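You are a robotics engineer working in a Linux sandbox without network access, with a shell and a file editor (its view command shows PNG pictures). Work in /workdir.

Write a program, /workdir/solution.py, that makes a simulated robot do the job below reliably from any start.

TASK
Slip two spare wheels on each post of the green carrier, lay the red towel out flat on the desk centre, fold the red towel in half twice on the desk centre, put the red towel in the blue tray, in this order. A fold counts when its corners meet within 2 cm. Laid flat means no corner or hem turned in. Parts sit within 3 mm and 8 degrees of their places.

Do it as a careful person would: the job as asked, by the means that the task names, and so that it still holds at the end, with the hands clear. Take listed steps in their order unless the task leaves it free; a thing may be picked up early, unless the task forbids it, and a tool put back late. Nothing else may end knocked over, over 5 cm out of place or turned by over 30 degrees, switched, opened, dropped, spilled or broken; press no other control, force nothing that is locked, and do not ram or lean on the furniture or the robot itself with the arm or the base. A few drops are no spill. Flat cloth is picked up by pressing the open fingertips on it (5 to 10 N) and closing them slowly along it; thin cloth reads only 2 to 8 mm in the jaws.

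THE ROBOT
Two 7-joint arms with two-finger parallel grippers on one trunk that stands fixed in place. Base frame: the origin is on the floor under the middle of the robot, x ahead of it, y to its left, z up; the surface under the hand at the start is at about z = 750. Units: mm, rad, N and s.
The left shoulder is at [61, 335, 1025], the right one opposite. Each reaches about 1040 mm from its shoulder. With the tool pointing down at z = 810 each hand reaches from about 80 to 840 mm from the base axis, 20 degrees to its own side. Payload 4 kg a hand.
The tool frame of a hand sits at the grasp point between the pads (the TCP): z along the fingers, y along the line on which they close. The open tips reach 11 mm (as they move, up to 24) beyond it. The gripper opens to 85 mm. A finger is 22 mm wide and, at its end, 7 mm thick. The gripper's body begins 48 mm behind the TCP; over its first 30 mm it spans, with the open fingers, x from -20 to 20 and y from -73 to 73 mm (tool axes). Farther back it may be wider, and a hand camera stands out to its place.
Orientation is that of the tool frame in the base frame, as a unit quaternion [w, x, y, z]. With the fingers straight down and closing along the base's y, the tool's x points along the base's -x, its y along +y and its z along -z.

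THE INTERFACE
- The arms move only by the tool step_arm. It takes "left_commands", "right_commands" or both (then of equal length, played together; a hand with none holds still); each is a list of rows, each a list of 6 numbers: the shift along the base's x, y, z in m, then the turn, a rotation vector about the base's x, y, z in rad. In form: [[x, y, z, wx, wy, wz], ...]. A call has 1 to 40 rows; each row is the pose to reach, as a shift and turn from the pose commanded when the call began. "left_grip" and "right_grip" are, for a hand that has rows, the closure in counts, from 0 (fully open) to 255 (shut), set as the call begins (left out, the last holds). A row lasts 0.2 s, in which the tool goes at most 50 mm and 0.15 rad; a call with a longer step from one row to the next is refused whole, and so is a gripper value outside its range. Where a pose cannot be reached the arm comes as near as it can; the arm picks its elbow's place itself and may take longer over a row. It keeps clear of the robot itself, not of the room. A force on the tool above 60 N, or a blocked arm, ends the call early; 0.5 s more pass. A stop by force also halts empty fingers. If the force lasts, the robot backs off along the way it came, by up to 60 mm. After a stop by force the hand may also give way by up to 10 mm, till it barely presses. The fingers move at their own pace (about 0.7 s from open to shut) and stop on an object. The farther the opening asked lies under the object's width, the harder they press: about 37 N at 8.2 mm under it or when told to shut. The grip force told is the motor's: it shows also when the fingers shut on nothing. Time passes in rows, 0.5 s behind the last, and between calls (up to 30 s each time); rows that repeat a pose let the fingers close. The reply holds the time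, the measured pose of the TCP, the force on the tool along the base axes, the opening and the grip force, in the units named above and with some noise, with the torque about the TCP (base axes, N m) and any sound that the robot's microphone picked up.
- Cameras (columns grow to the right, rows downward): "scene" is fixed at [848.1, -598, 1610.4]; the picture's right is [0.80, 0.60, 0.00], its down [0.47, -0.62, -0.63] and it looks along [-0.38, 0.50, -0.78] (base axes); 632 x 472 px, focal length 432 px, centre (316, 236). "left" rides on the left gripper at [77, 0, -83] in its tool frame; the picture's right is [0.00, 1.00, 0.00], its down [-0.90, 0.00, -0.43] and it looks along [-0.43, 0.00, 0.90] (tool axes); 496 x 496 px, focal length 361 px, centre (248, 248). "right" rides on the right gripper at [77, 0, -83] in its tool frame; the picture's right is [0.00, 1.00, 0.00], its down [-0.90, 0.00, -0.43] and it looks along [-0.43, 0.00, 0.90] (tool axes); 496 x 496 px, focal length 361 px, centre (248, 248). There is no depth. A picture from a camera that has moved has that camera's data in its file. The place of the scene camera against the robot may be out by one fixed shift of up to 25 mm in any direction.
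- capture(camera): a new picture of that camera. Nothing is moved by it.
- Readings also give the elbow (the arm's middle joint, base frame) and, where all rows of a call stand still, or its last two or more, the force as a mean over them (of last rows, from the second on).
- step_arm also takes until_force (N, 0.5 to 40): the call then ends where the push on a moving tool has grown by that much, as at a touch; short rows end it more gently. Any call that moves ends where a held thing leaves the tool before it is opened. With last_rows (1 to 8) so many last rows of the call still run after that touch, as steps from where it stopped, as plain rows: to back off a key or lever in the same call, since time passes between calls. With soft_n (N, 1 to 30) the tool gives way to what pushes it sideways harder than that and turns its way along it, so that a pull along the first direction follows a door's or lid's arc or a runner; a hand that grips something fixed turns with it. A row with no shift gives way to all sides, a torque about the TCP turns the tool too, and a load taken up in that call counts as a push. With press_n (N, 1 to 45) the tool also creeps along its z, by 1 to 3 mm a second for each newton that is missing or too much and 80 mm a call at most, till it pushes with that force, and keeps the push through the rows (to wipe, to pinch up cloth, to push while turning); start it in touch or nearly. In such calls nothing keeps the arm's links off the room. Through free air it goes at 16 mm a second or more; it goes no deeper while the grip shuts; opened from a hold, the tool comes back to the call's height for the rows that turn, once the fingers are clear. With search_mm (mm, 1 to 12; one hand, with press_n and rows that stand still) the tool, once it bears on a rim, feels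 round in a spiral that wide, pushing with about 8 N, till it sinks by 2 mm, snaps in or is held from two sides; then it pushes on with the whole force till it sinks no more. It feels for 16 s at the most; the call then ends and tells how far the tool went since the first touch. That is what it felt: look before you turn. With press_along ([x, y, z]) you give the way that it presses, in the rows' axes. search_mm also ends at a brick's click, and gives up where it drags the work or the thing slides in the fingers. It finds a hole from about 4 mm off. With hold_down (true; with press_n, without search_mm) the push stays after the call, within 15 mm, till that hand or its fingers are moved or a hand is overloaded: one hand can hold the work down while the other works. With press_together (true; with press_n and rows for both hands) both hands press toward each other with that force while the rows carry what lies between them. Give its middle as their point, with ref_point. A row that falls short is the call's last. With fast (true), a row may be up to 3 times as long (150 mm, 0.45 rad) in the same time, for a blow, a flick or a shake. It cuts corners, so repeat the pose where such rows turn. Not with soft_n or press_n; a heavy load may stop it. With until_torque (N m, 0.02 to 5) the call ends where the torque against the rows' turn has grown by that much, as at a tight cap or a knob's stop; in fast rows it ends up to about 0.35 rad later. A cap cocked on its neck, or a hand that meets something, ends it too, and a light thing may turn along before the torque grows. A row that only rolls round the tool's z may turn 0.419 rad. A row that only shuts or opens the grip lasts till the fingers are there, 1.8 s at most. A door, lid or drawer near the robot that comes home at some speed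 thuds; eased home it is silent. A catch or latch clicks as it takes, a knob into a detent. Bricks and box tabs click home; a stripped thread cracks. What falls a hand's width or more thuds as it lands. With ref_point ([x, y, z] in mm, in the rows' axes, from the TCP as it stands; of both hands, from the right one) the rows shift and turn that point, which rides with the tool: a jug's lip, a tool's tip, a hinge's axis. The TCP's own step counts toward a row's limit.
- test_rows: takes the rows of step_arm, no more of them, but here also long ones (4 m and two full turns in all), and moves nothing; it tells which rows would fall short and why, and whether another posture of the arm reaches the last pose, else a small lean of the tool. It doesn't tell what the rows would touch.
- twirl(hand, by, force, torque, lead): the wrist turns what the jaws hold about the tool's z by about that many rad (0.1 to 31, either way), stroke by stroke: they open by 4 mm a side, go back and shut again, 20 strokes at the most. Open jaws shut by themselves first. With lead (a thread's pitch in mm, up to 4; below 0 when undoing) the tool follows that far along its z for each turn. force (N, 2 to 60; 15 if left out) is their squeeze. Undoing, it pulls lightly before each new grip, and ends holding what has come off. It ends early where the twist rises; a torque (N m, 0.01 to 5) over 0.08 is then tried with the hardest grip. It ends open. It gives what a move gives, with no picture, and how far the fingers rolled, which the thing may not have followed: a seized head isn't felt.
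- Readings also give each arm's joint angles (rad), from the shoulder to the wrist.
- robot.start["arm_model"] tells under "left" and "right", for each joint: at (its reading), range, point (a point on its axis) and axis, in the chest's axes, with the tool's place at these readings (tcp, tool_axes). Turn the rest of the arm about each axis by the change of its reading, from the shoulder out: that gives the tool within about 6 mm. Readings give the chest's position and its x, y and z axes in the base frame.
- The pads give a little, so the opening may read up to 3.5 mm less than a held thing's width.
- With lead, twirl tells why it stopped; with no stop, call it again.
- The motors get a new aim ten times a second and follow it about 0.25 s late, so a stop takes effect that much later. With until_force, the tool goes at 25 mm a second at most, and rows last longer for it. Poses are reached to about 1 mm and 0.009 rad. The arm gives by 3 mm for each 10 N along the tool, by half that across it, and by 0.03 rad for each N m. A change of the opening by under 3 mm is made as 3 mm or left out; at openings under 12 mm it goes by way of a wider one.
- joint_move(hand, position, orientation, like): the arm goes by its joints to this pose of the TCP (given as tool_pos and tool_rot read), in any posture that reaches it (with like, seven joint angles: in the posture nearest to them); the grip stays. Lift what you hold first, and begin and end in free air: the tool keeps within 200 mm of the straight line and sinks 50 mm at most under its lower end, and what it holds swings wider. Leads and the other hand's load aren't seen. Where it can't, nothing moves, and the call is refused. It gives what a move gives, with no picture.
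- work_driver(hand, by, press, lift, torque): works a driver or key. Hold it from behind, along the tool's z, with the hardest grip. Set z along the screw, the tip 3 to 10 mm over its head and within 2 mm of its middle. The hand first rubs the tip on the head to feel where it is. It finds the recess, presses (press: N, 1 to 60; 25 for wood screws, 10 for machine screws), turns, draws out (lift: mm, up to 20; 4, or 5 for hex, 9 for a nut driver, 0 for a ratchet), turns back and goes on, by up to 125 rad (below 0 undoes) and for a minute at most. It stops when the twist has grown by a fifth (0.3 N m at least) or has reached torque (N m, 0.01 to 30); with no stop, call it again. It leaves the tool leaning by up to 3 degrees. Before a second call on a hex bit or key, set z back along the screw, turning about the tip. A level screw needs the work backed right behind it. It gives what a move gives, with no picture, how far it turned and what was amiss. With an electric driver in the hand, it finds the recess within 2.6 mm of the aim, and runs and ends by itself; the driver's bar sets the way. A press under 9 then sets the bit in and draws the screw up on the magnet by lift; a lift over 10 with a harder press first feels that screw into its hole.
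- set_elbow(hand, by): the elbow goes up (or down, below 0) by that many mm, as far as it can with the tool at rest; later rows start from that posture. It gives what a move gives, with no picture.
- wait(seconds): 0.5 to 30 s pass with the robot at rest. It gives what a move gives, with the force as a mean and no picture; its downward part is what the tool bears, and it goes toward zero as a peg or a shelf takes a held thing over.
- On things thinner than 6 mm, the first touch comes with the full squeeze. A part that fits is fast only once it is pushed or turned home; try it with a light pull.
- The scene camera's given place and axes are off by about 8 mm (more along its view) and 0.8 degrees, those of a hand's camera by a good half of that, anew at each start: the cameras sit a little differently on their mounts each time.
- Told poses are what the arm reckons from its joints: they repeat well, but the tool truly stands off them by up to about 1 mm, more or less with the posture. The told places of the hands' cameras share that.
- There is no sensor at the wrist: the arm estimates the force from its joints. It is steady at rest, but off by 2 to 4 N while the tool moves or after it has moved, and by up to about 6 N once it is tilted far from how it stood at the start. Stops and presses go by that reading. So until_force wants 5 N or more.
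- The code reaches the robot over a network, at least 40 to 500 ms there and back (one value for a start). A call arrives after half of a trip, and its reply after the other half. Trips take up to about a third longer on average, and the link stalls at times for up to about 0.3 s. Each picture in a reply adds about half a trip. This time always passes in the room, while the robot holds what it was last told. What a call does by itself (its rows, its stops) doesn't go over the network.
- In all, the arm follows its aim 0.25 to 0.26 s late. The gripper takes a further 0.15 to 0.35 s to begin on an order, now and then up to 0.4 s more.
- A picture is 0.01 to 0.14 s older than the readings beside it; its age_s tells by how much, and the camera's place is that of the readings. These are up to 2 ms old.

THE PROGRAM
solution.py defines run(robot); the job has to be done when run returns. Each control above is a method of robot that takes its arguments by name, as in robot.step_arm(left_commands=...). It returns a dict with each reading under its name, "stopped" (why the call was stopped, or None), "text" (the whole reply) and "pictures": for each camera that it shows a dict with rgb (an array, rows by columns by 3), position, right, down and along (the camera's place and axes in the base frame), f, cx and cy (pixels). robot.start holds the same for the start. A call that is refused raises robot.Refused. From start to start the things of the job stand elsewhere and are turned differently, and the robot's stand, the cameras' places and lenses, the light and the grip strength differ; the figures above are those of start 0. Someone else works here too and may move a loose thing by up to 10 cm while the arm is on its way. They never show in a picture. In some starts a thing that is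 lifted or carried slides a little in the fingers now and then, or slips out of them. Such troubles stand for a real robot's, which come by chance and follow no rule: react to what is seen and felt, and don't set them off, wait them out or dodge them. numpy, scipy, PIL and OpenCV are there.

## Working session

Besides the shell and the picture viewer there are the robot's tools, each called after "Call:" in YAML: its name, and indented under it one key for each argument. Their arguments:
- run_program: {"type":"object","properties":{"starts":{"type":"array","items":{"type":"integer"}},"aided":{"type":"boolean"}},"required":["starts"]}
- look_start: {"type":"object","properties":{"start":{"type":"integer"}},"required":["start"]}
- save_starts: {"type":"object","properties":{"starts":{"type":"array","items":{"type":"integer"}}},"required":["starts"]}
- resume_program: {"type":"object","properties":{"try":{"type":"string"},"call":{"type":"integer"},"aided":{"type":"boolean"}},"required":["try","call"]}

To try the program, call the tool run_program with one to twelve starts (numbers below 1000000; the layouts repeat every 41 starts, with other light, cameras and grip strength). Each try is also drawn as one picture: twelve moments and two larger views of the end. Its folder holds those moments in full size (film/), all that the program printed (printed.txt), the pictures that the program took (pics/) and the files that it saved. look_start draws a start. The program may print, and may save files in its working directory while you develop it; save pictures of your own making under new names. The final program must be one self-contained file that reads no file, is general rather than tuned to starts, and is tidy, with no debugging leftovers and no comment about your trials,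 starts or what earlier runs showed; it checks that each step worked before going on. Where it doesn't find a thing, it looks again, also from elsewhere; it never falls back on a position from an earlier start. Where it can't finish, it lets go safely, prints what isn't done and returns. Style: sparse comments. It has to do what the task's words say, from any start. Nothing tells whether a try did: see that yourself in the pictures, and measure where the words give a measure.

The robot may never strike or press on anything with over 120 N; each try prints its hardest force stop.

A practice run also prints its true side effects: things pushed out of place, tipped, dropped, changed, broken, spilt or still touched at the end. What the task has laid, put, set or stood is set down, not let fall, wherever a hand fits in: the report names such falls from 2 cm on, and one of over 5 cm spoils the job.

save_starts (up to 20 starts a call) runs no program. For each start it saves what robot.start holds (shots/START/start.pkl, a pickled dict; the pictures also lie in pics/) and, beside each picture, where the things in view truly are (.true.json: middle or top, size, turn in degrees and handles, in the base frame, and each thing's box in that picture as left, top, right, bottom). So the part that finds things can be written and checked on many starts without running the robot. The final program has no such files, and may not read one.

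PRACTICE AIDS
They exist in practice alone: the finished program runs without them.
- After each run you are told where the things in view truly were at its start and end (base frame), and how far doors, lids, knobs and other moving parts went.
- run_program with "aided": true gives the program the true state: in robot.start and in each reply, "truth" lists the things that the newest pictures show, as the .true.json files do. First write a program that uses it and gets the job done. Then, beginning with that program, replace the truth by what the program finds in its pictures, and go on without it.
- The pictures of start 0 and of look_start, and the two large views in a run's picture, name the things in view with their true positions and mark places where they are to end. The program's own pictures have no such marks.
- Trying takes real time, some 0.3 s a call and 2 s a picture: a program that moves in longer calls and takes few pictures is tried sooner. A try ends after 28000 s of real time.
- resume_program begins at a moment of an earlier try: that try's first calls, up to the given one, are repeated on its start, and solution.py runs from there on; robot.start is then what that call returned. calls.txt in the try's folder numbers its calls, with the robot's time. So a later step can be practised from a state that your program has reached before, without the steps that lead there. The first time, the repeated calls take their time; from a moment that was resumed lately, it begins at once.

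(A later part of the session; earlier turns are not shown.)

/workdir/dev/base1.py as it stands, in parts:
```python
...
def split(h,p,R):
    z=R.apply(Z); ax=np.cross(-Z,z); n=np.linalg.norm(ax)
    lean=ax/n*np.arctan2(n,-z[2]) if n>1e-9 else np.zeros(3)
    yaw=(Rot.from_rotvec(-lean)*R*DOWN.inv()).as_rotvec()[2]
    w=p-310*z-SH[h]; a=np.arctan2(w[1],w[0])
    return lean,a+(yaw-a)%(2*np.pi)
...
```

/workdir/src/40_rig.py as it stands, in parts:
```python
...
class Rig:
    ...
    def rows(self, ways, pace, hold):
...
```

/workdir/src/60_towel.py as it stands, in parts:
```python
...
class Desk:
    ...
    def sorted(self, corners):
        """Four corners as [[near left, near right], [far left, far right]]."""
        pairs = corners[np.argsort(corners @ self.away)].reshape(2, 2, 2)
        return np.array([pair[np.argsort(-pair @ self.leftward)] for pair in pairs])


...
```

```bash
cd /workdir && for r in 013 014 015 016 017 018 019 020 021; do echo "== $r"; ls runs/${r}_start2 | tr '\n' ' '; echo; cat runs/${r}_start2/printed.txt | cut -c1-220 | grep -v "^move.*85.2)$" | head -28; done 2>&1 | cut -c1-230 | head -230
```

```text
== 013
calls.txt film film.png pics printed.txt solution.py 
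TOWEL [[711.0, 105.0, 759.0], [717.0, -168.0, 764.0], [713.0, -167.0, 753.0], [713.0, 107.0, 753.0]] open 0.52 top 767.0 sides [273.1  11.7 274.    6.6] {'centre': [623.0, -34.0, 756.0]}
[array([ 0.6,  0.2, -0.8]), array([ 0.3,  0.2, -0.9])]
move 2s clk 83.2 err 9.9  ('l', [539.5, 94.7, 837.8], [-2.4, -0.2, -0.5], 43.9) ('r', [685.0, 89.5, 845.1], [-3.6, 0.5, -2.0], 43.6)
   SHORT ['right hand out of reach, approached as far as the arm can: row 9 (row 9: joint 4 at its end (1 is at the shoulder); short by 10.0 mm and 0.017 rad)', "left joints allow a turn about the tool's z of: [5.585, -4
move 3s clk 85.2 err 1.7  ('l', [539.1, 95.0, 783.6], [-1.4, 0.3, 0.5], 43.9) ('r', [689.2, 93.6, 784.4], [-1.3, 0.0, -0.5], 43.6)
move 2s clk 86.1 err 3.2  ('l', [539.1, 94.6, 780.6], [-1.2, 0.1, 0.3], 43.9) ('r', [689.1, 92.4, 784.5], [-1.6, 0.4, -0.7], 43.6)
move 11s clk 89.9 err 2.0  ('l', [539.6, 93.2, 779.7], [-2.9, 0.6, 7.2], 3.2) ('r', [688.6, 94.3, 784.6], [-3.1, 1.5, 6.9], 2.9)
TOWEL [[703.0, 88.0, 757.0], [721.0, -158.0, 764.0], [716.0, -156.0, 753.0], [701.0, 111.0, 756.0]] open 0.49 top 772.0 sides [246.8  12.2 267.4  23.1] {'centre': [621.0, -29.0, 756.0]}
move 15s clk 94.7 err 8.5  ('l', [539.3, -66.8, 865.3], [-2.3, 0.5, 0.4], 2.9) ('r', [692.8, -71.2, 864.8], [-2.0, 1.2, -1.2], 2.9)
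   SHORT ["left joints allow a turn about the tool's z of: [4.887, -3.142]", "right joints allow a turn about the tool's z of: [0.175, -3.665]"] [([1.37, 0.799, 0.74, 1.738, -0.133, 0.278, -0.791], [126.9, 33.2, 1315.0])
TOWEL [[706.0, -73.0, 835.0], [721.0, -157.0, 764.0], [717.0, -156.0, 753.0], [623.0, 71.0, 754.0]] open 0.36 top 852.0 sides [111.   11.7 245.7 184.9] {'centre': [618.0, -65.0, 770.0]}
move 7s clk 97.2 err 1.7  ('l', [540.9, -137.0, 792.4], [-1.9, 1.4, 4.1], 2.9) ('r', [695.6, -136.1, 796.0], [0.0, -0.1, -0.3], 2.5)
TOWEL [[708.0, -136.0, 766.0], [722.0, -156.0, 762.0], [717.0, -155.0, 753.0], [609.0, 26.0, 753.0]] open 0.3 top 786.0 sides [ 24.7  10.3 210.8 190.3] {'centre': [616.0, -86.0, 762.0]}
move 6s clk 99.8 err 1.6  ('l', [540.1, -138.1, 790.8], [-2.9, 1.2, 0.5], 32.8) ('r', [695.6, -136.1, 795.8], [-0.2, -0.2, -0.6], 32.4)
move 2s clk 100.9 err 1.1  ('l', [539.4, -137.2, 851.0], [-2.1, -0.8, 0.4], 32.8) ('r', [695.5, -135.9, 856.2], [-0.6, 0.4, -1.2], 32.4)
move 3s clk 104.3 err 1.0  ('l', [449.5, 329.1, 999.8], [0.6, -0.8, 0.2], 84.2) ('r', [520.5, -39.7, 1099.8], [-2.5, 0.2, -1.4], 85.0)
TOWEL [[715.0, -142.0, 766.0], [722.0, -150.0, 762.0], [718.0, -149.0, 753.0], [613.0, 39.0, 753.0]] open 0.31 top 792.0 sides [ 11.4   9.9 215.3 208.2] {'centre': [618.0, -77.0, 762.0]}
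== 014
calls.txt film film.png pics printed.txt solution.py 
TOWEL [[711.0, 105.0, 759.0], [717.0, -168.0, 764.0], [713.0, -167.0, 753.0], [713.0, 107.0, 753.0]] open 0.52 top 767.0 sides [273.1  11.7 274.    6.6] {'centre': [623.0, -34.0, 756.0]}
move 3s clk 82.9 err 0.6  ('l', [538.2, 79.9, 823.9], [-1.9, 0.1, 0.4], 34.9) ('r', [694.2, 79.6, 825.1], [-3.8, 0.0, -1.5], 34.6)
move 2s clk 83.9 err 2.1  ('l', [539.3, 80.3, 781.1], [-3.1, -0.4, 4.2], 34.9) ('r', [695.0, 80.3, 782.7], [-2.2, 0.7, 0.9], 34.6)
move 7s clk 85.7 err 1.1  ('l', [539.2, 80.3, 780.6], [-3.0, 0.2, 6.7], 34.9) ('r', [695.3, 80.2, 781.2], [-3.5, 0.5, 6.4], 34.6)
move 16s clk 89.5 err 2.2  ('l', [540.6, 80.8, 781.7], [-0.6, 0.7, 6.8], 5.8) ('r', [694.6, 81.5, 782.8], [-4.6, -0.3, 7.4], 6.5)
TOWEL [[717.0, 89.0, 756.0], [730.0, -139.0, 764.0], [725.0, -142.0, 753.0], [717.0, 93.0, 752.0]] open 0.45 top 776.0 sides [228.5  12.4 235.1   5.7] {'centre': [627.0, -21.0, 756.0]}
move 16s clk 92.8 err 8.9  ('l', [537.7, -74.8, 854.9], [1.9, 0.6, 1.3], 5.0) ('r', [695.4, -74.5, 855.1], [-4.3, 0.2, -0.5], 4.3)
   SHORT ["left joints allow a turn about the tool's z of: [4.887, -2.967]", "right joints allow a turn about the tool's z of: [2.967, -4.014]"] [([1.283, 0.796, 0.543, 1.674, 0.408, 0.374, -1.309], [151.8, 40.9, 1316.9]
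TOWEL [[716.0, -73.0, 824.0], [731.0, -139.0, 764.0], [726.0, -142.0, 753.0], [703.0, -68.0, 811.0]] open 0.27 top 841.0 sides [90.4 12.4 96.8 19.1] {'centre': [624.0, -74.0, 778.0]}
move 7s clk 95.3 err 5.9  ('l', [541.2, -111.6, 796.6], [2.5, 1.1, 8.0], 5.0) ('r', [700.3, -111.2, 797.2], [-4.4, 1.1, 0.7], 4.0)
TOWEL [[719.0, -109.0, 765.0], [731.0, -139.0, 763.0], [726.0, -142.0, 753.0], [705.0, -100.0, 767.0]] open 0.25 top 805.0 sides [32.4 11.6 49.  16.8] {'centre': [626.0, -86.0, 763.0]}
move 8s clk 98.3 err 8.0  ('l', [541.7, -112.6, 798.5], [-1.3, 0.8, 1.8], 40.3) ('r', [699.3, -111.3, 796.9], [-0.2, 1.7, -1.0], 41.0)
   SHORT ["left joints allow a turn about the tool's z of: [5.061, -2.967]", "right joints allow a turn about the tool's z of: [3.142, -4.014]"] [([1.309, 0.96, 0.545, 1.578, 0.433, 0.344, -1.449], [156.1, -3.1, 1264.0])
TOWEL [[711.0, -108.0, 787.0], [726.0, -138.0, 763.0], [721.0, -141.0, 753.0], [704.0, -79.0, 770.0]] open 0.26 top 803.0 sides [41.2 11.6 66.5 34.3] {'centre': [625.0, -77.0, 764.0]}
move 3s clk 100.1 err 8.4  ('l', [539.4, -109.7, 851.0], [-2.5, -0.2, 0.0], 40.3) ('r', [702.7, -111.5, 857.5], [-1.3, 1.2, -1.2], 41.0)
   SHORT ["left joints allow a turn about the tool's z of: [4.887, -2.967]", "right joints allow a turn about the tool's z of: [2.967, -4.014]"] [([1.278, 0.845, 0.496, 1.56, 0.428, 0.457, -1.363], [156.9, 28.9, 1301.9])
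move 2s clk 103.2 err 1.2  ('l', [450.1, 330.5, 1001.1], [0.7, -0.2, -1.3], 85.0) ('r', [519.5, -40.3, 1099.4], [-1.9, 0.7, -2.6], 85.0)
TOWEL [[706.0, -168.0, 769.0], [726.0, -139.0, 763.0], [721.0, -141.0, 753.0], [706.0, -82.0, 770.0]] open 0.28 top 806.0 sides [35.7 11.4 63.2 86. ] {'centre': [625.0, -80.0, 763.0]}
== 015
calls.txt film film.png pics printed.txt solution.py 
TOWEL [[711.0, 105.0, 759.0], [717.0, -168.0, 764.0], [713.0, -167.0, 753.0], [713.0, 107.0, 753.0]] open 0.52 top 767.0 sides [273.1  11.7 274.    6.6] {'centre': [623.0, -34.0, 756.0]}
move 1s clk 81.8 err 0.5  ('r', [600.4, -0.0, 949.7], [-0.8, 0.8, -0.7], 84.2)
move 1s clk 84.1 err 0.5  ('r', [703.3, -151.8, 811.3], [-0.4, 0.6, 0.2], 40.3)
move 2s clk 85.4 err 0.6  ('r', [703.3, -151.7, 781.0], [-1.1, 0.1, 0.5], 40.7)
move 5s clk 87.3 err 3.2  ('r', [704.2, -151.2, 777.6], [-1.4, -0.2, 6.9], 41.0)
move 4s clk 89.2 err 2.2  ('r', [704.3, -149.4, 778.9], [-1.2, 1.1, 7.2], 31.7)
move 4s clk 91.0 err 0.8  ('r', [704.8, -149.7, 779.4], [-0.9, 1.3, 6.8], 26.3)
move 5s clk 93.0 err 0.4  ('r', [704.4, -149.5, 779.4], [-1.2, 1.3, 7.1], 18.7)
move 7s clk 95.8 err 0.6  ('r', [704.2, -150.0, 779.6], [-1.3, 1.6, 6.3], 4.3)
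move 3s clk 97.1 err 6.0  ('r', [703.3, -151.8, 798.9], [-0.3, 0.6, -0.6], 4.3)
   SHORT ["right joints allow a turn about the tool's z of: [2.967, -3.665]"] [([0.127, 1.131, -0.419, 0.827, 0.398, 1.246, -0.447], [437.1, -287.1, 1207.0])]
TOWEL [[725.0, 89.0, 759.0], [718.0, -152.0, 780.0], [714.0, -185.0, 753.0], [727.0, 91.0, 753.0]] open 0.5 top 793.0 sides [242.   42.8 276.3   6.6] {'centre': [629.0, -43.0, 757.0]}
move 3s clk 98.8 err 0.3  ('r', [703.3, -151.8, 799.2], [-0.2, 0.6, -0.7], 40.3)
move 2s clk 99.9 err 1.0  ('r', [702.3, -151.7, 859.1], [-0.2, 1.1, -0.7], 40.3)
move 2s clk 102.6 err 1.2  ('l', [600.5, 201.0, 950.1], [-0.6, 0.4, 0.2], 85.0) ('r', [549.5, -249.2, 950.7], [-0.5, -0.5, -1.0], 40.3)
TOWEL [[725.0, 89.0, 759.0], [719.0, -184.0, 759.0], [715.0, -184.0, 753.0], [727.0, 91.0, 753.0]] open 0.51 top 766.0 sides [273.1   7.2 275.3   6.6] {'centre': [629.0, -43.0, 756.0]}
move 2s clk 106.0 err 0.9  ('l', [714.5, 58.0, 811.8], [-1.0, 0.4, -0.9], 43.6)
move 2s clk 107.2 err 1.3  ('l', [714.6, 59.0, 780.6], [1.5, 0.4, 0.8], 43.6)
move 4s clk 109.2 err 2.1  ('l', [715.2, 57.9, 778.4], [0.5, 0.8, 7.0], 43.6)
move 4s clk 111.1 err 1.8  ('l', [715.6, 56.6, 779.6], [1.5, -0.4, 7.0], 34.6)
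move 5s clk 113.1 err 0.9  ('l', [715.5, 57.1, 780.3], [1.0, -0.5, 7.2], 24.8)
move 5s clk 115.2 err 0.5  ('l', [715.9, 57.1, 780.6], [0.7, -0.5, 7.2], 20.5)
move 7s clk 117.3 err 0.5  ('l', [715.7, 57.5, 780.9], [0.2, -0.6, 7.0], 8.6)
move 4s clk 118.5 err 7.4  ('l', [714.0, 58.1, 798.7], [0.8, -0.6, 0.3], 8.6)
   SHORT ["left joints allow a turn about the tool's z of: [3.665, -2.793]"] [([0.349, 1.246, -0.199, 0.503, 0.187, 1.398, -0.447], [435.9, 199.1, 1159.9])]
TOWEL [[729.0, 71.0, 763.0], [732.0, -167.0, 759.0], [728.0, -167.0, 753.0], [727.0, 66.0, 754.0]] open 0.49 top 792.0 sides [238.1   7.2 233.   10.5] {'centre': [636.0, -34.0, 758.0]}
== 016
calls.txt film film.png pics printed.txt solution.py 
TOWEL [[711.0, 105.0, 759.0], [717.0, -168.0, 764.0], [713.0, -167.0, 753.0], [713.0, 107.0, 753.0]] open 0.52 top 767.0 sides [273.1  11.7 274.    6.6] {'centre': [623.0, -34.0, 756.0]}
move 2s clk 83.5 err 0.7  ('l', [544.2, 72.4, 822.9], [-2.4, 0.6, 0.3], 43.9) ('r', [696.8, 71.7, 824.2], [-3.2, 0.4, -1.3], 43.6)
move 2s clk 84.6 err 0.5  ('l', [544.1, 72.4, 783.3], [-2.5, 0.3, 1.2], 43.9) ('r', [696.6, 72.5, 783.5], [-0.3, 0.7, -0.8], 43.6)
move 5s clk 86.5 err 3.9  ('l', [543.8, 72.4, 780.3], [-2.9, 0.1, 6.8], 43.9) ('r', [697.7, 72.7, 779.9], [-2.7, 0.3, 6.9], 43.9)
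move 4s clk 88.1 err 1.7  ('l', [544.6, 72.0, 780.9], [-2.4, 0.2, 7.9], 34.6) ('r', [699.1, 72.5, 780.8], [-1.9, 0.0, 7.9], 34.9)
move 4s clk 89.6 err 0.8  ('l', [544.8, 72.3, 781.6], [-1.7, 0.1, 8.2], 24.8) ('r', [698.9, 72.4, 781.6], [-1.0, -0.2, 7.1], 25.2)
move 8s clk 91.7 err 0.9  ('l', [545.2, 71.8, 781.9], [-1.4, -0.7, 7.2], 7.2) ('r', [699.2, 73.0, 782.2], [-2.2, -0.7, 7.4], 8.6)
TOWEL [[716.0, 90.0, 756.0], [724.0, -150.0, 764.0], [720.0, -149.0, 753.0], [717.0, 92.0, 752.0]] open 0.46 top 776.0 sides [240.3  11.7 241.    4.6] {'centre': [627.0, -20.0, 756.0]}
move 13s clk 95.7 err 9.0  ('l', [543.9, -50.6, 849.2], [-1.1, 1.1, 1.1], 7.2) ('r', [696.7, -52.7, 847.3], [-1.8, 1.0, -0.5], 8.3)
TOWEL [[714.0, -39.0, 812.0], [724.0, -149.0, 764.0], [719.0, -148.0, 753.0], [713.0, -40.0, 803.0]] open 0.27 top 840.0 sides [120.4  12.1 119.2   9.1] {'centre': [626.0, -68.0, 779.0]}
move 7s clk 98.1 err 5.9  ('l', [552.4, -108.5, 799.4], [-0.3, 0.4, 11.4], 7.2) ('r', [706.1, -106.7, 796.3], [-2.0, 1.5, 8.7], 8.3)
TOWEL [[722.0, -89.0, 769.0], [725.0, -148.0, 763.0], [720.0, -148.0, 753.0], [720.0, -86.0, 766.0]] open 0.23 top 793.0 sides [59.4 11.2 63.3  4.7] {'centre': [629.0, -91.0, 764.0]}
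move 14s clk 101.8 err 10.0  ('l', [552.9, -110.0, 803.2], [-1.6, 0.2, -0.2], 49.7) ('r', [706.0, -106.6, 800.5], [-1.0, 1.5, 0.4], 49.3)
TOWEL [[721.0, -68.0, 778.0], [727.0, -127.0, 761.0], [722.0, -127.0, 753.0], [718.0, -65.0, 773.0]] open 0.24 top 793.0 sides [61.7  9.4 65.3  6.6] {'centre': [628.0, -76.0, 765.0]}
move 3s clk 103.6 err 8.9  ('l', [550.8, -120.1, 851.8], [-0.1, 0.0, -0.7], 49.7) ('r', [705.2, -122.8, 849.6], [-0.8, 0.2, -1.0], 49.3)
move 2s clk 106.9 err 9.3  ('l', [449.7, 331.9, 998.8], [0.7, -0.8, -0.6], 85.0) ('r', [517.7, -40.8, 1091.0], [-2.4, 0.0, -1.7], 85.3)
TOWEL [[723.0, -73.0, 784.0], [726.0, -128.0, 761.0], [721.0, -128.0, 753.0], [721.0, -67.0, 779.0]] open 0.24 top 796.0 sides [59.7  9.4 66.3  8.1] {'centre': [628.0, -76.0, 765.0]}
== 017
calls.txt film film.png pics printed.txt solution.py 
TOWEL [[711.0, 105.0, 759.0], [717.0, -168.0, 764.0], [713.0, -167.0, 753.0], [713.0, 107.0, 753.0]] open 0.52 top 767.0 sides [273.1  11.7 274.    6.6] {'centre': [623.0, -34.0, 756.0]}
move 4s clk 83.0 err 0.9  ('l', [545.3, -30.7, 823.1], [-2.1, -0.4, 0.5], 43.9) ('r', [696.9, -30.8, 823.5], [-3.4, 1.3, -1.5], 43.6)
move 2s clk 84.2 err 0.7  ('l', [546.0, -30.3, 783.5], [-2.5, -0.3, -0.1], 43.9) ('r', [696.1, -30.8, 782.8], [-1.8, 0.8, -0.4], 43.6)
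move 8s clk 86.0 err 3.7  ('l', [546.1, -30.5, 780.0], [-1.6, 0.2, 7.0], 43.9) ('r', [696.7, -30.7, 779.6], [-2.5, -0.3, 6.0], 43.9)
move 6s clk 87.7 err 1.8  ('l', [546.3, -30.8, 780.5], [-2.3, 0.8, 8.1], 34.6) ('r', [697.6, -29.2, 780.2], [-1.9, -0.4, 7.4], 33.1)
move 5s clk 89.2 err 1.2  ('l', [546.4, -30.9, 781.6], [-1.8, 0.8, 6.6], 25.2) ('r', [698.0, -29.4, 781.3], [-1.8, -0.3, 7.8], 22.3)
move 12s clk 91.5 err 0.9  ('l', [546.7, -31.6, 782.1], [-2.1, -0.8, 7.2], 7.9) ('r', [697.8, -29.6, 781.7], [-1.8, -0.1, 6.8], 9.7)
TOWEL [[720.0, 88.0, 759.0], [723.0, -150.0, 764.0], [719.0, -149.0, 753.0], [721.0, 90.0, 753.0]] open 0.45 top 775.0 sides [238.1  11.7 239.    6.4] {'centre': [627.0, -31.0, 757.0]}
move 19s clk 95.5 err 8.3  ('l', [543.1, -109.4, 915.8], [-1.1, 1.4, 1.3], 7.9) ('r', [693.6, -111.9, 915.1], [-2.1, 1.4, -1.5], 9.4)
TOWEL [[717.0, -98.0, 777.0], [714.0, -142.0, 776.0], [715.0, -117.0, 765.0], [718.0, -104.0, 766.0]] open 0.1 top 908.0 sides [44.1 27.3 13.4 12.6] {'centre': [624.0, -112.0, 833.0]}
move 15s clk 99.5 err 7.2  ('l', [543.4, -8.7, 835.7], [-2.3, -0.5, 0.7], 7.9) ('r', [693.5, -11.7, 836.3], [-0.3, 2.4, -1.5], 9.4)
TOWEL [[715.0, -65.0, 753.0], [714.0, -125.0, 761.0], [712.0, -112.0, 754.0], [716.0, -101.0, 753.0]] open 0.24 top 829.0 sides [60.5 14.9 11.7 36. ] {'centre': [623.0, -48.0, 779.0]}
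move 13s clk 102.4 err 4.4  ('l', [544.1, 55.8, 791.0], [-0.5, 0.2, 6.1], 7.9) ('r', [694.1, 53.2, 791.1], [-0.6, -1.8, 1.7], 9.4)
TOWEL [[715.0, -43.0, 754.0], [714.0, -71.0, 772.0], [714.0, -68.0, 764.0], [717.0, -61.0, 755.0]] open 0.26 top 784.0 sides [33.3  8.5 11.8 18.1] {'centre': [623.0, 2.0, 762.0]}
move 7s clk 105.2 err 4.6  ('l', [544.0, 56.7, 790.5], [-0.9, 0.4, 1.8], 36.7) ('r', [693.7, 53.3, 791.0], [-1.4, 0.0, -1.3], 36.4)
TOWEL [[714.0, -54.0, 754.0], [713.0, -83.0, 771.0], [712.0, -79.0, 763.0], [716.0, -73.0, 755.0]] open 0.27 top 781.0 sides [33.6  9.  10.8 19.1] {'centre': [622.0, -9.0, 762.0]}
move 4s clk 107.6 err 7.3  ('l', [542.6, 65.5, 846.7], [-1.1, 0.0, 0.4], 37.1) ('r', [693.5, 62.3, 848.4], [-1.9, 0.2, -1.0], 36.4)
move 2s clk 111.1 err 8.0  ('l', [449.0, 331.0, 996.0], [0.1, -0.7, 0.0], 85.0) ('r', [518.3, -40.7, 1092.2], [-1.4, 0.0, 0.0], 85.0)
TOWEL [[714.0, -54.0, 754.0], [713.0, -83.0, 771.0], [712.0, -79.0, 763.0], [716.0, -73.0, 755.0]] open 0.27 top 782.0 sides [33.6  9.  10.8 19.1] {'centre': [622.0, -9.0, 762.0]}
== 018
calls.txt film film.png pics printed.txt solution.py 
TOWEL [[489.0, 117.0, 759.0], [470.0, -161.0, 753.0], [859.0, -168.0, 753.0], [875.0, 96.0, 753.0]] open 0.99 top 759.0 sides [278.7 389.1 264.5 386.6] {'centre': [675.0, -33.0, 753.0]}
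move 2s clk 55.3 err 1.4  ('l', [399.1, 200.8, 950.7], [-0.4, 0.1, -0.1], 85.3) ('r', [700.1, -100.3, 949.1], [-1.5, 1.1, -2.2], 84.2)
move 1s clk 57.4 err 1.0  ('l', [487.1, -21.4, 822.4], [-0.3, 0.8, 0.1], 44.3) ('r', [844.4, -35.6, 824.0], [-1.2, 1.3, -0.3], 43.6)
move 3s clk 59.3 err 1.7  ('l', [487.1, -21.4, 783.2], [-0.8, -0.6, -0.2], 44.3) ('r', [844.3, -36.1, 782.1], [-1.3, 1.0, -2.6], 43.6)
move 3s clk 61.1 err 7.1  ('l', [487.8, -21.8, 776.2], [-1.5, 1.7, 6.5], 44.3) ('r', [846.6, -35.1, 777.2], [-4.4, 0.0, 6.4], 43.9)
move 3s clk 62.7 err 1.5  ('l', [488.2, -22.3, 777.6], [-0.9, 0.3, 5.9], 32.8) ('r', [846.8, -34.9, 778.1], [-3.1, 0.5, 6.9], 34.6)
move 4s clk 64.1 err 0.9  ('l', [488.8, -22.5, 778.0], [-0.9, 1.8, 7.2], 23.0) ('r', [847.0, -34.4, 778.8], [-3.2, 0.4, 7.3], 25.2)
move 14s clk 70.0 err 0.9  ('l', [488.3, -22.2, 778.2], [0.3, 0.4, 6.0], 4.3) ('r', [846.6, -35.2, 778.7], [-1.7, 0.1, 7.0], 5.8)
TOWEL [[484.0, 97.0, 758.0], [472.0, -140.0, 753.0], [866.0, -152.0, 753.0], [880.0, 80.0, 753.0]] open 0.91 top 769.0 sides [237.4 394.2 232.4 396.4] {'centre': [676.0, -30.0, 754.0]}
move 9s clk 74.4 err 8.6  ('l', [486.0, -121.1, 929.2], [0.7, 1.0, -1.5], 4.3) ('r', [840.5, -137.3, 922.0], [-1.2, -0.1, -2.8], 5.8)
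TOWEL [[477.0, -115.0, 783.0], [471.0, -131.0, 785.0], [864.0, -152.0, 778.0], [863.0, -141.0, 775.0]] open 0.14 top 919.0 sides [ 17.2 393.6  11.4 387. ] {'centre': [670.0, -132.0, 836.0]}
move 12s clk 80.2 err 7.2  ('l', [485.7, 49.0, 787.2], [0.4, -0.8, 0.8], 4.3) ('r', [840.5, 33.4, 781.4], [-1.7, -1.0, 1.8], 5.8)
TOWEL [[468.0, -54.0, 753.0], [469.0, -70.0, 753.0], [863.0, -86.0, 755.0], [863.0, -74.0, 753.0]] open 0.49 top 777.0 sides [ 16.  394.3  12.2 395.5] {'centre': [668.0, -16.0, 757.0]}
move 3s clk 82.3 err 8.5  ('l', [486.0, 48.8, 786.7], [0.3, -0.4, -0.2], 32.4) ('r', [839.7, 33.4, 780.3], [-1.2, 1.0, 1.9], 32.4)
move 2s clk 84.1 err 8.4  ('l', [486.2, 58.5, 846.6], [-1.0, -1.0, -0.4], 32.4) ('r', [840.6, 42.1, 840.3], [-2.4, 0.4, -2.0], 32.4)
move 2s clk 87.8 err 9.2  ('l', [448.6, 330.3, 995.0], [0.0, 0.1, -0.6], 85.3) ('r', [558.5, -40.7, 1091.0], [-1.2, -0.9, -1.7], 84.2)
TOWEL [[470.0, -60.0, 753.0], [471.0, -76.0, 753.0], [855.0, -100.0, 755.0], [856.0, -88.0, 753.0]] open 0.51 top 770.0 sides [ 16.  384.8  12.2 387. ] {'centre': [668.0, -20.0, 757.0]}
== 019
calls.txt film film.png pics printed.txt solution.py 
TOWEL [[470.0, -60.0, 753.0], [471.0, -76.0, 753.0], [855.0, -100.0, 755.0], [856.0, -88.0, 753.0]] open 0.51 top 770.0 sides [ 16.  384.8  12.2 387. ] {'centre': [668.0, -20.0, 757.0]}
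move 6s clk 92.9 err 0.8  ('l', [520.5, 200.1, 930.6], [0.0, -1.6, -1.8], 85.3) ('r', [666.8, -20.0, 900.1], [-0.4, 0.1, 0.4], 84.2)
move 2s clk 94.5 err 0.8  ('r', [666.4, -19.8, 820.9], [-0.4, 0.6, -0.3], 44.3)
move 3s clk 95.6 err 0.9  ('r', [666.9, -19.5, 781.8], [-0.7, 0.8, -0.3], 44.3)
move 7s clk 97.5 err 3.0  ('r', [668.4, -19.3, 778.5], [-0.8, 1.3, 7.0], 43.2)
move 6s clk 99.0 err 1.3  ('r', [668.6, -19.2, 779.8], [0.3, 2.6, 6.9], 33.5)
move 6s clk 100.5 err 0.4  ('r', [668.9, -19.1, 780.1], [-0.1, 2.5, 7.2], 24.5)
move 7s clk 102.4 err 0.5  ('r', [669.0, -19.2, 780.6], [1.0, 1.5, 7.1], 7.2)
TOWEL [[484.0, -59.0, 753.0], [485.0, -74.0, 753.0], [840.0, -102.0, 755.0], [842.0, -90.0, 753.0]] open 0.47 top 786.0 sides [ 15.  356.1  12.3 359.3] {'centre': [669.0, -20.0, 757.0]}
move 18s clk 106.6 err 7.5  ('r', [782.6, -29.7, 978.7], [-2.5, -0.3, -2.8], 6.5)
TOWEL [[765.0, -71.0, 770.0], [742.0, -81.0, 775.0], [770.0, -88.0, 786.0], [773.0, -63.0, 768.0]] open 0.09 top 972.0 sides [25.6 30.9 31.  11.5] {'centre': [791.0, -26.0, 870.0]}
move 30s clk 113.0 err 6.5  ('r', [535.7, -13.4, 777.6], [-1.7, 0.4, -1.2], 5.8)
TOWEL [[740.0, -74.0, 757.0], [720.0, -90.0, 753.0], [733.0, -91.0, 759.0], [745.0, -66.0, 761.0]] open 0.27 top 790.0 sides [25.9 14.4 27.8 10.2] {'centre': [642.0, -18.0, 762.0]}
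move 6s clk 114.9 err 5.7  ('r', [536.0, -13.3, 778.4], [-1.2, -0.1, 0.3], 28.8)
TOWEL [[740.0, -74.0, 757.0], [721.0, -90.0, 753.0], [734.0, -92.0, 759.0], [746.0, -66.0, 761.0]] open 0.28 top 789.0 sides [25.2 14.5 28.7 10.8] {'centre': [643.0, -18.0, 762.0]}
move 3s clk 116.4 err 6.1  ('r', [495.7, -13.3, 808.1], [-2.5, 0.6, -1.8], 28.4)
move 3s clk 119.3 err 6.0  ('r', [495.2, -13.6, 868.4], [-2.7, 0.7, -2.5], 28.4)
TOWEL [[740.0, -74.0, 757.0], [721.0, -90.0, 753.0], [734.0, -92.0, 759.0], [746.0, -66.0, 761.0]] open 0.28 top 789.0 sides [25.2 14.5 28.7 10.8] {'centre': [642.0, -18.0, 762.0]}
move 7s clk 126.3 err 6.2  ('l', [450.2, 330.3, 1000.8], [0.8, -1.9, -0.7], 85.3) ('r', [517.9, -40.5, 1094.2], [-1.1, 1.7, -1.1], 85.3)
TOWEL [[740.0, -74.0, 757.0], [721.0, -90.0, 753.0], [734.0, -92.0, 759.0], [746.0, -66.0, 761.0]] open 0.28 top 789.0 sides [25.2 14.5 28.7 10.8] {'centre': [642.0, -18.0, 762.0]}
== 020
calls.txt film film.png pics printed.txt solution.py 
TOWEL [[711.0, 105.0, 759.0], [717.0, -168.0, 764.0], [713.0, -167.0, 753.0], [713.0, 107.0, 753.0]] open 0.52 top 767.0 sides [273.1  11.7 274.    6.6] {'centre': [623.0, -34.0, 756.0]}
move 1s clk 81.8 err 0.5  ('r', [600.4, -0.0, 949.7], [-0.8, 0.8, -0.7], 84.2)
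z [ 0.   0.1 -1. ]
move 2s clk 84.1 err 0.7  ('r', [701.3, -154.9, 815.3], [0.3, 0.3, 0.0], 39.6)
move 2s clk 85.4 err 0.7  ('r', [700.7, -154.8, 779.5], [-1.3, 0.8, -0.2], 39.6)
move 5s clk 87.3 err 4.4  ('r', [701.7, -154.5, 775.6], [-3.5, -0.5, 7.4], 40.0)
[-0.23, 0.04, -0.07]
move 7s clk 89.4 err 1.2  ('r', [702.3, -155.2, 776.4], [-2.1, -0.4, 6.3], 31.0)
[-0.11, -0.09, 0.1]
move 7s clk 91.4 err 1.1  ('r', [703.2, -154.6, 776.4], [-0.8, -2.0, 8.1], 26.3)
[-0.02, 0.05, -0.01]
move 5s clk 93.5 err 2.1  ('r', [703.8, -156.5, 776.9], [-1.1, -1.1, 8.5], 19.1)
[-0.2, -0.15, -0.12]
move 7s clk 95.9 err 3.1  ('r', [702.9, -153.5, 777.1], [-0.3, 2.4, 6.5], 7.6)
[-0.16, -0.16, 0.09]
move 4s clk 97.2 err 6.1  ('r', [701.0, -154.3, 796.4], [0.9, 0.6, -0.3], 7.2)
TOWEL [[722.0, 91.0, 759.0], [719.0, -151.0, 780.0], [707.0, -148.0, 773.0], [724.0, 93.0, 753.0]] open 0.48 top 795.0 sides [242.9  14.2 242.4   6.6] {'centre': [629.0, -41.0, 759.0]}
move 3s clk 98.8 err 5.2  ('r', [701.0, -154.6, 797.4], [0.6, 0.8, 0.0], 41.0)
move 2s clk 99.9 err 5.8  ('r', [700.7, -154.6, 856.9], [0.3, 1.6, -1.1], 41.0)
move 1s clk 102.5 err 5.0  ('l', [600.8, 201.3, 950.4], [-0.1, -0.1, -0.3], 85.0) ('r', [548.5, -250.4, 945.2], [-0.5, -0.2, -1.0], 41.0)
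TOWEL [[722.0, 91.0, 759.0], [724.0, -179.0, 758.0], [723.0, -175.0, 753.0], [724.0, 93.0, 753.0]] open 0.5 top 766.0 sides [270.    6.5 268.    6.6] {'centre': [629.0, -42.0, 756.0]}
z [ 0.4 -0.1 -0.9]
move 2s clk 105.9 err 1.6  ('l', [706.4, 79.8, 818.5], [-1.6, 0.2, -1.0], 38.9)
move 2s clk 107.1 err 1.0  ('l', [706.2, 79.2, 783.3], [-0.9, -0.4, -0.6], 38.9)
move 4s clk 109.1 err 4.9  ('l', [706.9, 79.0, 777.8], [-1.9, -0.4, 7.0], 39.2)
[0.34, -0.06, 0.28]
move 4s clk 111.2 err 1.8  ('l', [707.7, 80.3, 778.8], [-1.5, 1.2, 6.0], 29.5)
[0.24, -0.02, 0.1]
== 021
calls.txt film film.png pics printed.txt solution.py 
TOWEL [[711.0, 105.0, 759.0], [717.0, -168.0, 764.0], [713.0, -167.0, 753.0], [713.0, 107.0, 753.0]] open 0.52 top 767.0 sides [273.1  11.7 274.    6.6] {'centre': [623.0, -34.0, 756.0]}
move 2s clk 83.5 err 0.8  ('l', [540.6, 92.7, 821.4], [-2.4, 0.3, -0.2], 38.9) ('r', [694.8, 92.2, 823.3], [-3.8, 0.4, -2.0], 39.2)
move 2s clk 84.7 err 0.7  ('l', [541.0, 92.7, 781.7], [-1.9, 0.7, 0.4], 38.9) ('r', [695.1, 92.4, 782.1], [-1.2, 0.0, -2.1], 39.2)
move 5s clk 86.6 err 4.7  ('l', [541.0, 92.4, 778.0], [-3.2, 1.0, 7.6], 38.9) ('r', [695.8, 92.9, 778.0], [-3.6, -0.5, 6.8], 40.0)
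move 3s clk 87.9 err 1.9  ('l', [541.0, 94.0, 778.3], [-2.0, 1.9, 5.1], 31.0) ('r', [695.9, 94.6, 778.8], [-2.9, 0.7, 6.9], 30.2)
move 4s clk 89.7 err 1.9  ('l', [541.5, 94.1, 778.6], [-1.8, 2.2, 7.2], 23.8) ('r', [695.5, 96.3, 779.6], [-3.3, 2.6, 6.9], 24.8)
move 3s clk 91.0 err 0.7  ('l', [541.8, 93.8, 779.0], [-1.6, 2.3, 7.8], 20.5) ('r', [695.0, 96.7, 779.8], [-4.6, 2.5, 7.6], 19.1)
move 7s clk 92.8 err 2.9  ('l', [541.9, 91.0, 779.9], [-0.6, -0.1, 6.3], 11.5) ('r', [695.4, 96.0, 779.2], [-3.7, 2.4, 7.1], 13.0)
TOWEL [[713.0, 98.0, 767.0], [722.0, -157.0, 764.0], [718.0, -156.0, 753.0], [711.0, 98.0, 752.0]] open 0.49 top 774.0 sides [255.2  11.7 254.1  15.1] {'centre': [625.0, -24.0, 756.0]}
move 18s clk 96.9 err 10.7  ('l', [540.4, -55.6, 859.0], [-2.3, 0.9, 0.2], 8.3) ('r', [698.8, -61.4, 856.5], [-2.4, 0.5, -0.6], 13.0)
TOWEL [[715.0, -57.0, 843.0], [717.0, -155.0, 764.0], [713.0, -154.0, 753.0], [712.0, -53.0, 827.0]] open 0.29 top 849.0 sides [125.9  11.7 125.2  16.8] {'centre': [623.0, -69.0, 779.0]}
move 6s clk 99.4 err 8.3  ('l', [537.3, -126.0, 796.3], [-0.7, -0.5, 5.4], 8.6) ('r', [696.1, -130.2, 793.8], [-1.3, 1.0, 2.9], 13.0)
TOWEL [[712.0, -125.0, 780.0], [719.0, -147.0, 761.0], [714.0, -147.0, 753.0], [707.0, -118.0, 766.0]] open 0.23 top 788.0 sides [29.9  9.4 32.5 16.4] {'centre': [620.0, -96.0, 764.0]}
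move 7s clk 102.3 err 10.3  ('l', [537.7, -126.8, 797.1], [-1.3, 0.3, 0.5], 40.7) ('r', [695.2, -129.4, 791.3], [0.0, 0.4, 0.3], 40.7)
TOWEL [[713.0, -141.0, 786.0], [719.0, -137.0, 760.0], [713.0, -136.0, 753.0], [706.0, -106.0, 768.0]] open 0.25 top 803.0 sides [27.   9.3 34.3 40. ] {'centre': [619.0, -91.0, 765.0]}
move 3s clk 104.7 err 9.8  ('l', [536.6, -139.6, 851.7], [-1.4, 0.2, 0.5], 40.7) ('r', [695.7, -143.8, 851.7], [-1.1, 0.5, -1.4], 40.7)
move 2s clk 108.0 err 10.3  ('l', [448.9, 332.6, 995.1], [1.2, -1.0, 0.4], 84.2) ('r', [519.3, -42.9, 1090.1], [-1.6, 0.5, -0.7], 85.3)
TOWEL [[713.0, -159.0, 773.0], [720.0, -138.0, 759.0], [715.0, -137.0, 753.0], [713.0, -143.0, 786.0]] open 0.27 top 787.0 sides [26.2  7.9 33.6 20.6] {'centre': [619.0, -93.0, 764.0]}
```

```bash
cd /workdir && cat > dev/plans.py <<'E'
import sys,glob,cv2,numpy as np,os
run=sys.argv[1]; S=sys.argv[2:]
sc=float(os.environ.get('SC',.48)); W=int(os.environ.get('W',8)); rows=[]
a,b=[int(x) if x else None for x in os.environ.get('R',':').split(':')]
for s in S:
    F=sorted(glob.glob(f'/workdir/runs/{run}_start{s}/plan_*.jpg'))[a:b]
    ims=[cv2.resize(cv2.imread(f),None,fx=sc,fy=sc,interpolation=cv2.INTER_AREA) for f in F]
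    for im,f in zip(ims,F): cv2.putText(im,f'{s}: {int(f[-9:-4])/10}',(4,16),0,.55,(255,0,0),1)
    rows+=ims
while len(rows)%W: rows.append(rows[0]*0)
cv2.imwrite('/workdir/v/a.png',np.vstack([np.hstack(rows[i:i+W]) for i in range(0,len(rows),W)]))
E
R=:7 W=7 SC=.53 python dev/plans.py 027 0 1 14 23; for s in 0 1 14 23; do echo == $s; grep -v "^  look\|^carrier\|^calib" runs/027_start$s/log.txt | sed '/^fold1/,$d' | grep "^flaws\|^pinched\|^taut\|^placed\|^ \[\|^choose\|SHORT" | cut -c1-200; done; grep TOWEL runs/022_start2/printed.txt | cut -c1-150
```

```text
== 0
flaws [ 91.66 162.76 178.26 223.21] [(5.05), (24.81), (1.62), (11.04)] 0.21
choose [(1.74), (1.57), (1.53), (1.34)] {'left': (([536.51,  83.01]), ([58.25,  0.  ]), (89.83), (0.0)), 'right': (([470.76, -79.02]), ([-84.2,   0. ]), (-90.16), (0.0))}
pinched {'left': 6.8, 'right': 7.2}
taut 299.44 [(6.4, [-0.1, -2.9, 0.5]), (7.2, [0.0, 1.3, 0.9])]
flaws [ 72.05 268.39 350.65 392.02] [(1.41), (12.55), (0.82), (12.33)] 0.55
choose [(2.01), (1.83), (1.3), (1.3)] {'left': (([ 543.35, -104.95]), ([98.43,  0.  ]), (74.83), (0.42)), 'right': (([ 737.42, -215.86]), ([-61.05, -10.  ]), (-75.16), (0.12))}
pinched {'left': 0.0, 'right': 8.0}
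flaws [ 82.94 270.53 343.5  394.6 ] [(0.68), (13.73), (7.00), (9.86)] 0.57
choose [(1.68), (1.14), (1.14), (1.07)] {'left': (([ 552.56, -111.5 ]), ([85.73,  0.  ]), (74.83), (0.64)), 'right': (([ 745.02, -219.41]), ([-12.92, -10.  ]), (-90.16), (0.12))}
pinched {'left': 0.0, 'right': 5.6}
flaws [ 87.41 285.86 340.69 395.77] [(2.09), (14.27), (0.28), (9.19)] 0.59
choose [(1.21), (0.95), (0.7), (0.62)] {'left': (([ 556.7 , -120.29]), ([88.38,  0.  ]), (74.83), (0.64)), 'right': (([ 755.21, -237.57]), ([-22.47, -10.  ]), (-75.16), (0.12))}
pinched {'left': 4.4, 'right': 4.4}
taut 235.17 [(4.4, [0.3, -3.5, -1.5]), (4.4, [-1.4, 2.7, 1.6])]
flaws [272.71 278.91 323.04 389.71] [(2.46), (2.18), (1.76), (7.46)] 0.87
choose [(2.98), (2.6), (1.99), (1.59)] {'left': (([399.31,  15.79]), ([89.63,  0.  ]), (74.83), (0.0)), 'right': (([ 464.26, -215.9 ]), ([-73.33,   0.  ]), (-90.16), (0.0))}
pinched {'left': 4.4, 'right': 4.0}
taut 241.57 [(4.0, [-0.7, -5.3, 0.1]), (4.0, [-0.7, 3.8, 0.5])]
flaws [276.33 277.21 395.81 397.34] [(1.08), (2.32), (3.46), (1.01)] 1.00
placed [[  27.54  147.55]
 [  22.02 -129.6 ]] [[ 424.67  134.46]
 [ 417.64 -141.79]]
pinched {'left': 4.0, 'right': 4.0}
== 1
flaws [124.31 145.51 224.67 234.  ] [(2.32), (1.19), (0.24), (10.92)] 0.31
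choose [(2.41), (1.92), (1.81), (1.4)] {'left': (([762.2 , 128.17]), ([ 38.33, -20.  ]), (-0.07), (0.25)), 'right': (([785.21, -82.91]), ([ -1.69, -20.  ]), (9.92), (0.32))}
pinched {'left': 7.2, 'right': 4.1}
taut 215.16 [(6.5, [-0.3, -2.5, -0.9]), (4.1, [0.1, 3.5, -0.1])]
flaws [249.55 278.89 318.65 400.16] [(3.17), (1.54), (3.05), (2.25)] 0.89
choose [(2.88), (2.35), (1.52), (1.42)] {'left': (([560.75, 263.62]), ([70.3,  0. ]), (89.92), (0.0)), 'right': (([476.87,  37.45]), ([-89.05,   0.  ]), (-75.07), (0.21))}
pinched {'left': 4.3, 'right': 4.3}
taut 244.66 [(4.3, [0.2, -3.7, 0.8]), (4.3, [1.1, 3.7, 0.7])]
flaws [270.56 276.51 384.8  389.05] [(2.18), (3.08), (0.81), (1.39)] 0.99
placed [[  20.84  121.75]
 [  31.01 -154.58]] [[ 409.68  134.41]
 [ 415.37 -136.09]]
pinched {'left': 4.3, 'right': 4.3}
== 14
flaws [124.27 176.99 177.87 245.2 ] [(9.96), (23.34), (11.40), (3.14)] 0.27
choose [(2.54), (2.15), (1.85), (1.54)] {'left': (([441.47,  -6.63]), ([87.95,  0.  ]), (74.96), (0.0)), 'right': (([ 481.2 , -180.58]), ([-90.07,   0.  ]), (-90.03), (0.0))}
pinched {'left': 4.8, 'right': 5.2}
taut 299.65 [(4.4, [-0.7, -0.8, -2.2]), (5.2, [-0.4, 1.1, -0.7])]
flaws [151.99 218.99 238.96 373.22] [(1.90), (7.64), (12.89), (1.81)] 0.47
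choose [(2.4), (2.33), (1.3), (1.3)] {'left': (([525.  , -90.57]), ([89.08,  0.  ]), (74.96), (0.64)), 'right': (([ 727.84, -186.18]), ([-57.65,   0.  ]), (-75.03), (0.0))}
pinched {'left': 4.4, 'right': 7.2}
taut 257.92 [(0.0, [0.6, -0.7, -0.4]), (6.8, [0.2, 0.6, 0.4])]
flaws [120.27 164.57 420.89 517.22] [(1.11), (10.23), (121.99), (1.38)] 0.46
choose [(1.23), (1.23), (1.21), (1.17)] {'left': (([386.32, -69.39]), ([61.,  0.]), (89.96), (0.0))}
pinched {'left': 12.4}
flaws [162.68 251.99 275.95 478.91] [(5.27), (14.13), (87.97), (2.72)] 0.47
choose [(1.82), (1.62), (1.24), (1.22)] {'left': (([388.23,   0.02]), ([81.17,  0.  ]), (74.96), (0.75)), 'right': (([391.14, -94.58]), ([-55.25,  10.  ]), (-75.03), (0.12))}
pinched {'left': 7.2, 'right': 2.8}
taut 208.71 [(0.0, [-0.6, -0.5, -1.4]), (2.8, [-0.1, -0.1, 0.0])]
flaws [ 83.01  94.09 379.76 449.6 ] [(3.72), (1.14), (13.29), (3.91)] 0.37
choose [(1.45), (1.17), (1.14), (0.75)] {'left': (([509.73, -75.01]), ([56.45,  0.  ]), (-0.03), (0.0)), 'right': (([ 741.65, -142.93]), ([ 10.15, -10.  ]), (-0.03), (0.12))}
pinched {'left': 3.2, 'right': 8.4}
taut 258.36 [(3.2, [0.6, -3.7, -0.8]), (8.4, [0.1, 5.7, -0.8])]
flaws [199.05 255.37 270.34 388.44] [(2.02), (6.72), (5.79), (1.66)] 0.66
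choose [(2.14), (1.43), (1.3), (1.3)] {'left': (([554.92, 157.93]), ([57.41,  0.  ]), (89.96), (0.13)), 'right': (([438.43,  33.58]), ([-83.98,   0.  ]), (-75.03), (0.42))}
pinched {'left': 7.2, 'right': 4.4}
taut 180.93 [(6.8, [-0.1, -4.4, -1.2]), (4.4, [-1.3, 6.6, 0.4])]
flaws [224.14 243.56 399.09 400.28] [(1.93), (1.35), (32.38), (3.64)] 0.84
choose [(2.79), (1.81), (1.29), (1.29)] {'left': (([404.77, 115.81]), ([74.32,  0.  ]), (74.96), (0.0)), 'right': (([395.64, -92.42]), ([-76.16,   0.  ]), (-75.03), (0.0))}
pinched {'left': 3.2, 'right': 4.4}
taut 213.24 [(3.2, [-0.1, -1.4, -1.2]), (4.4, [0.1, 3.0, -1.5])]
== 23
flaws [141.39 141.4  221.29 231.5 ] [(1.87), (12.46), (0.83), (18.43)] 0.29
choose [(2.26), (1.74), (1.7), (1.3)] {'left': (([534.87, 114.23]), ([ 70.72, -10.  ]), (0.06), (0.95)), 'right': (([660.23,  -9.08]), ([-69.82,   0.  ]), (-89.93), (0.0))}
pinched {'left': 7.2, 'right': 4.0}
taut 199.39 [(7.2, [-0.8, -3.4, -1.1]), (4.0, [0.6, 2.3, -1.5])]
flaws [251.16 258.91 315.13 394.77] [(2.37), (2.86), (7.50), (3.60)] 0.88
choose [(2.57), (2.07), (1.87), (1.27)] {'left': (([758.13,  64.21]), ([113.34,  20.  ]), (90.06), (0.25)), 'right': (([ 749.87, -148.35]), ([ -4.09, -10.  ]), (0.06), (0.12))}
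pinched {'left': 7.6, 'right': 4.0}
taut 218.85 [(6.5, [-0.6, -3.0, -1.0]), (4.0, [1.3, 1.7, -1.0])]
flaws [258.86 262.13 304.81 398.6 ] [(3.29), (2.09), (1.53), (17.56)] 0.89
choose [(2.61), (1.96), (1.27), (1.27)] {'left': (([756.36,  67.7 ]), ([ -1.6, -20. ]), (0.06), (0.25)), 'right': (([ 738.05, -151.24]), ([-101.62,   10.  ]), (-89.93), (0.12))}
pinched {'left': 4.8, 'right': 4.3}
taut 220.55 [(4.8, [-0.4, -1.4, -1.6]), (4.3, [1.2, 2.5, -1.0])]
flaws [274.1  278.47 348.56 399.65] [(3.48), (2.73), (6.28), (1.00)] 0.94
choose [(2.78), (2.66), (1.54), (1.27)] {'left': (([449.57, 100.75]), ([75.69,  0.  ]), (90.06), (0.37)), 'right': (([ 389.5 , -122.99]), ([-81.23,   0.  ]), (-74.93), (0.0))}
pinched {'left': 3.1, 'right': 4.3}
taut 229.13 [(3.1, [-0.5, -2.2, -0.1]), (4.3, [0.7, 1.2, -1.3])]
flaws [272.5  276.88 351.99 360.51] [(1.80), (1.37), (1.40), (0.91)] 0.91
choose [(2.98), (2.57), (1.3), (1.3)] {'left': (([407.29,  56.17]), ([92.37,  0.  ]), (90.06), (0.0)), 'right': (([ 416.92, -184.27]), ([-71.87,   0.  ]), (-74.93), (0.0))}
pinched {'left': 4.3, 'right': 4.3}
taut 243.03 [(4.3, [-1.0, -2.8, 0.0]), (4.3, [1.0, 2.1, -1.3])]
flaws [274.5  275.77 397.65 399.75] [(0.88), (1.25), (1.73), (2.18)] 1.01
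placed [[  11.56  128.49]
 [  18.73 -147.19]] [[ 411.17  139.3 ]
 [ 416.2  -135.15]]
pinched {'left': 4.0, 'right': 4.8}
TOWEL [[713.0, -159.0, 773.0], [720.0, -138.0, 759.0], [715.0, -137.0, 753.0], [713.0, -143.0, 786.0]] open 0.27 top 787.0 sides [26.2  7.9 33.6 20.6]
TOWEL [[714.0, -151.0, 773.0], [721.0, -129.0, 759.0], [716.0, -129.0, 753.0], [713.0, -134.0, 787.0]] open 0.25 top 794.0 sides [27.   7.8 34.5 22. ]
TOWEL [[687.0, 7.0, 809.0], [678.0, 22.0, 802.0], [655.0, 40.0, 791.0], [697.0, 1.0, 833.0]] open 0.15 top 946.0 sides [18.8 31.2 71.1 26.7] {'centre'
TOWEL [[665.0, 224.0, 816.0], [656.0, 237.0, 808.0], [627.0, 258.0, 795.0], [672.0, 219.0, 839.0]] open 0.15 top 950.0 sides [17.7 38.1 74.  24.6] {'c
TOWEL [[684.0, 260.0, 778.0], [686.0, 271.0, 763.0], [685.0, 278.0, 757.0], [685.0, 279.0, 791.0]] open 0.25 top 802.0 sides [18.7  9.3 34.  23. ] {'c
TOWEL [[684.0, 260.0, 778.0], [686.0, 271.0, 763.0], [685.0, 278.0, 757.0], [686.0, 280.0, 791.0]] open 0.25 top 800.0 sides [18.7  9.3 34.1 23.9] {'c
TOWEL [[684.0, 260.0, 778.0], [686.0, 271.0, 763.0], [685.0, 278.0, 757.0], [686.0, 281.0, 791.0]] open 0.26 top 795.0 sides [18.7  9.3 34.1 24.8] {'c
```

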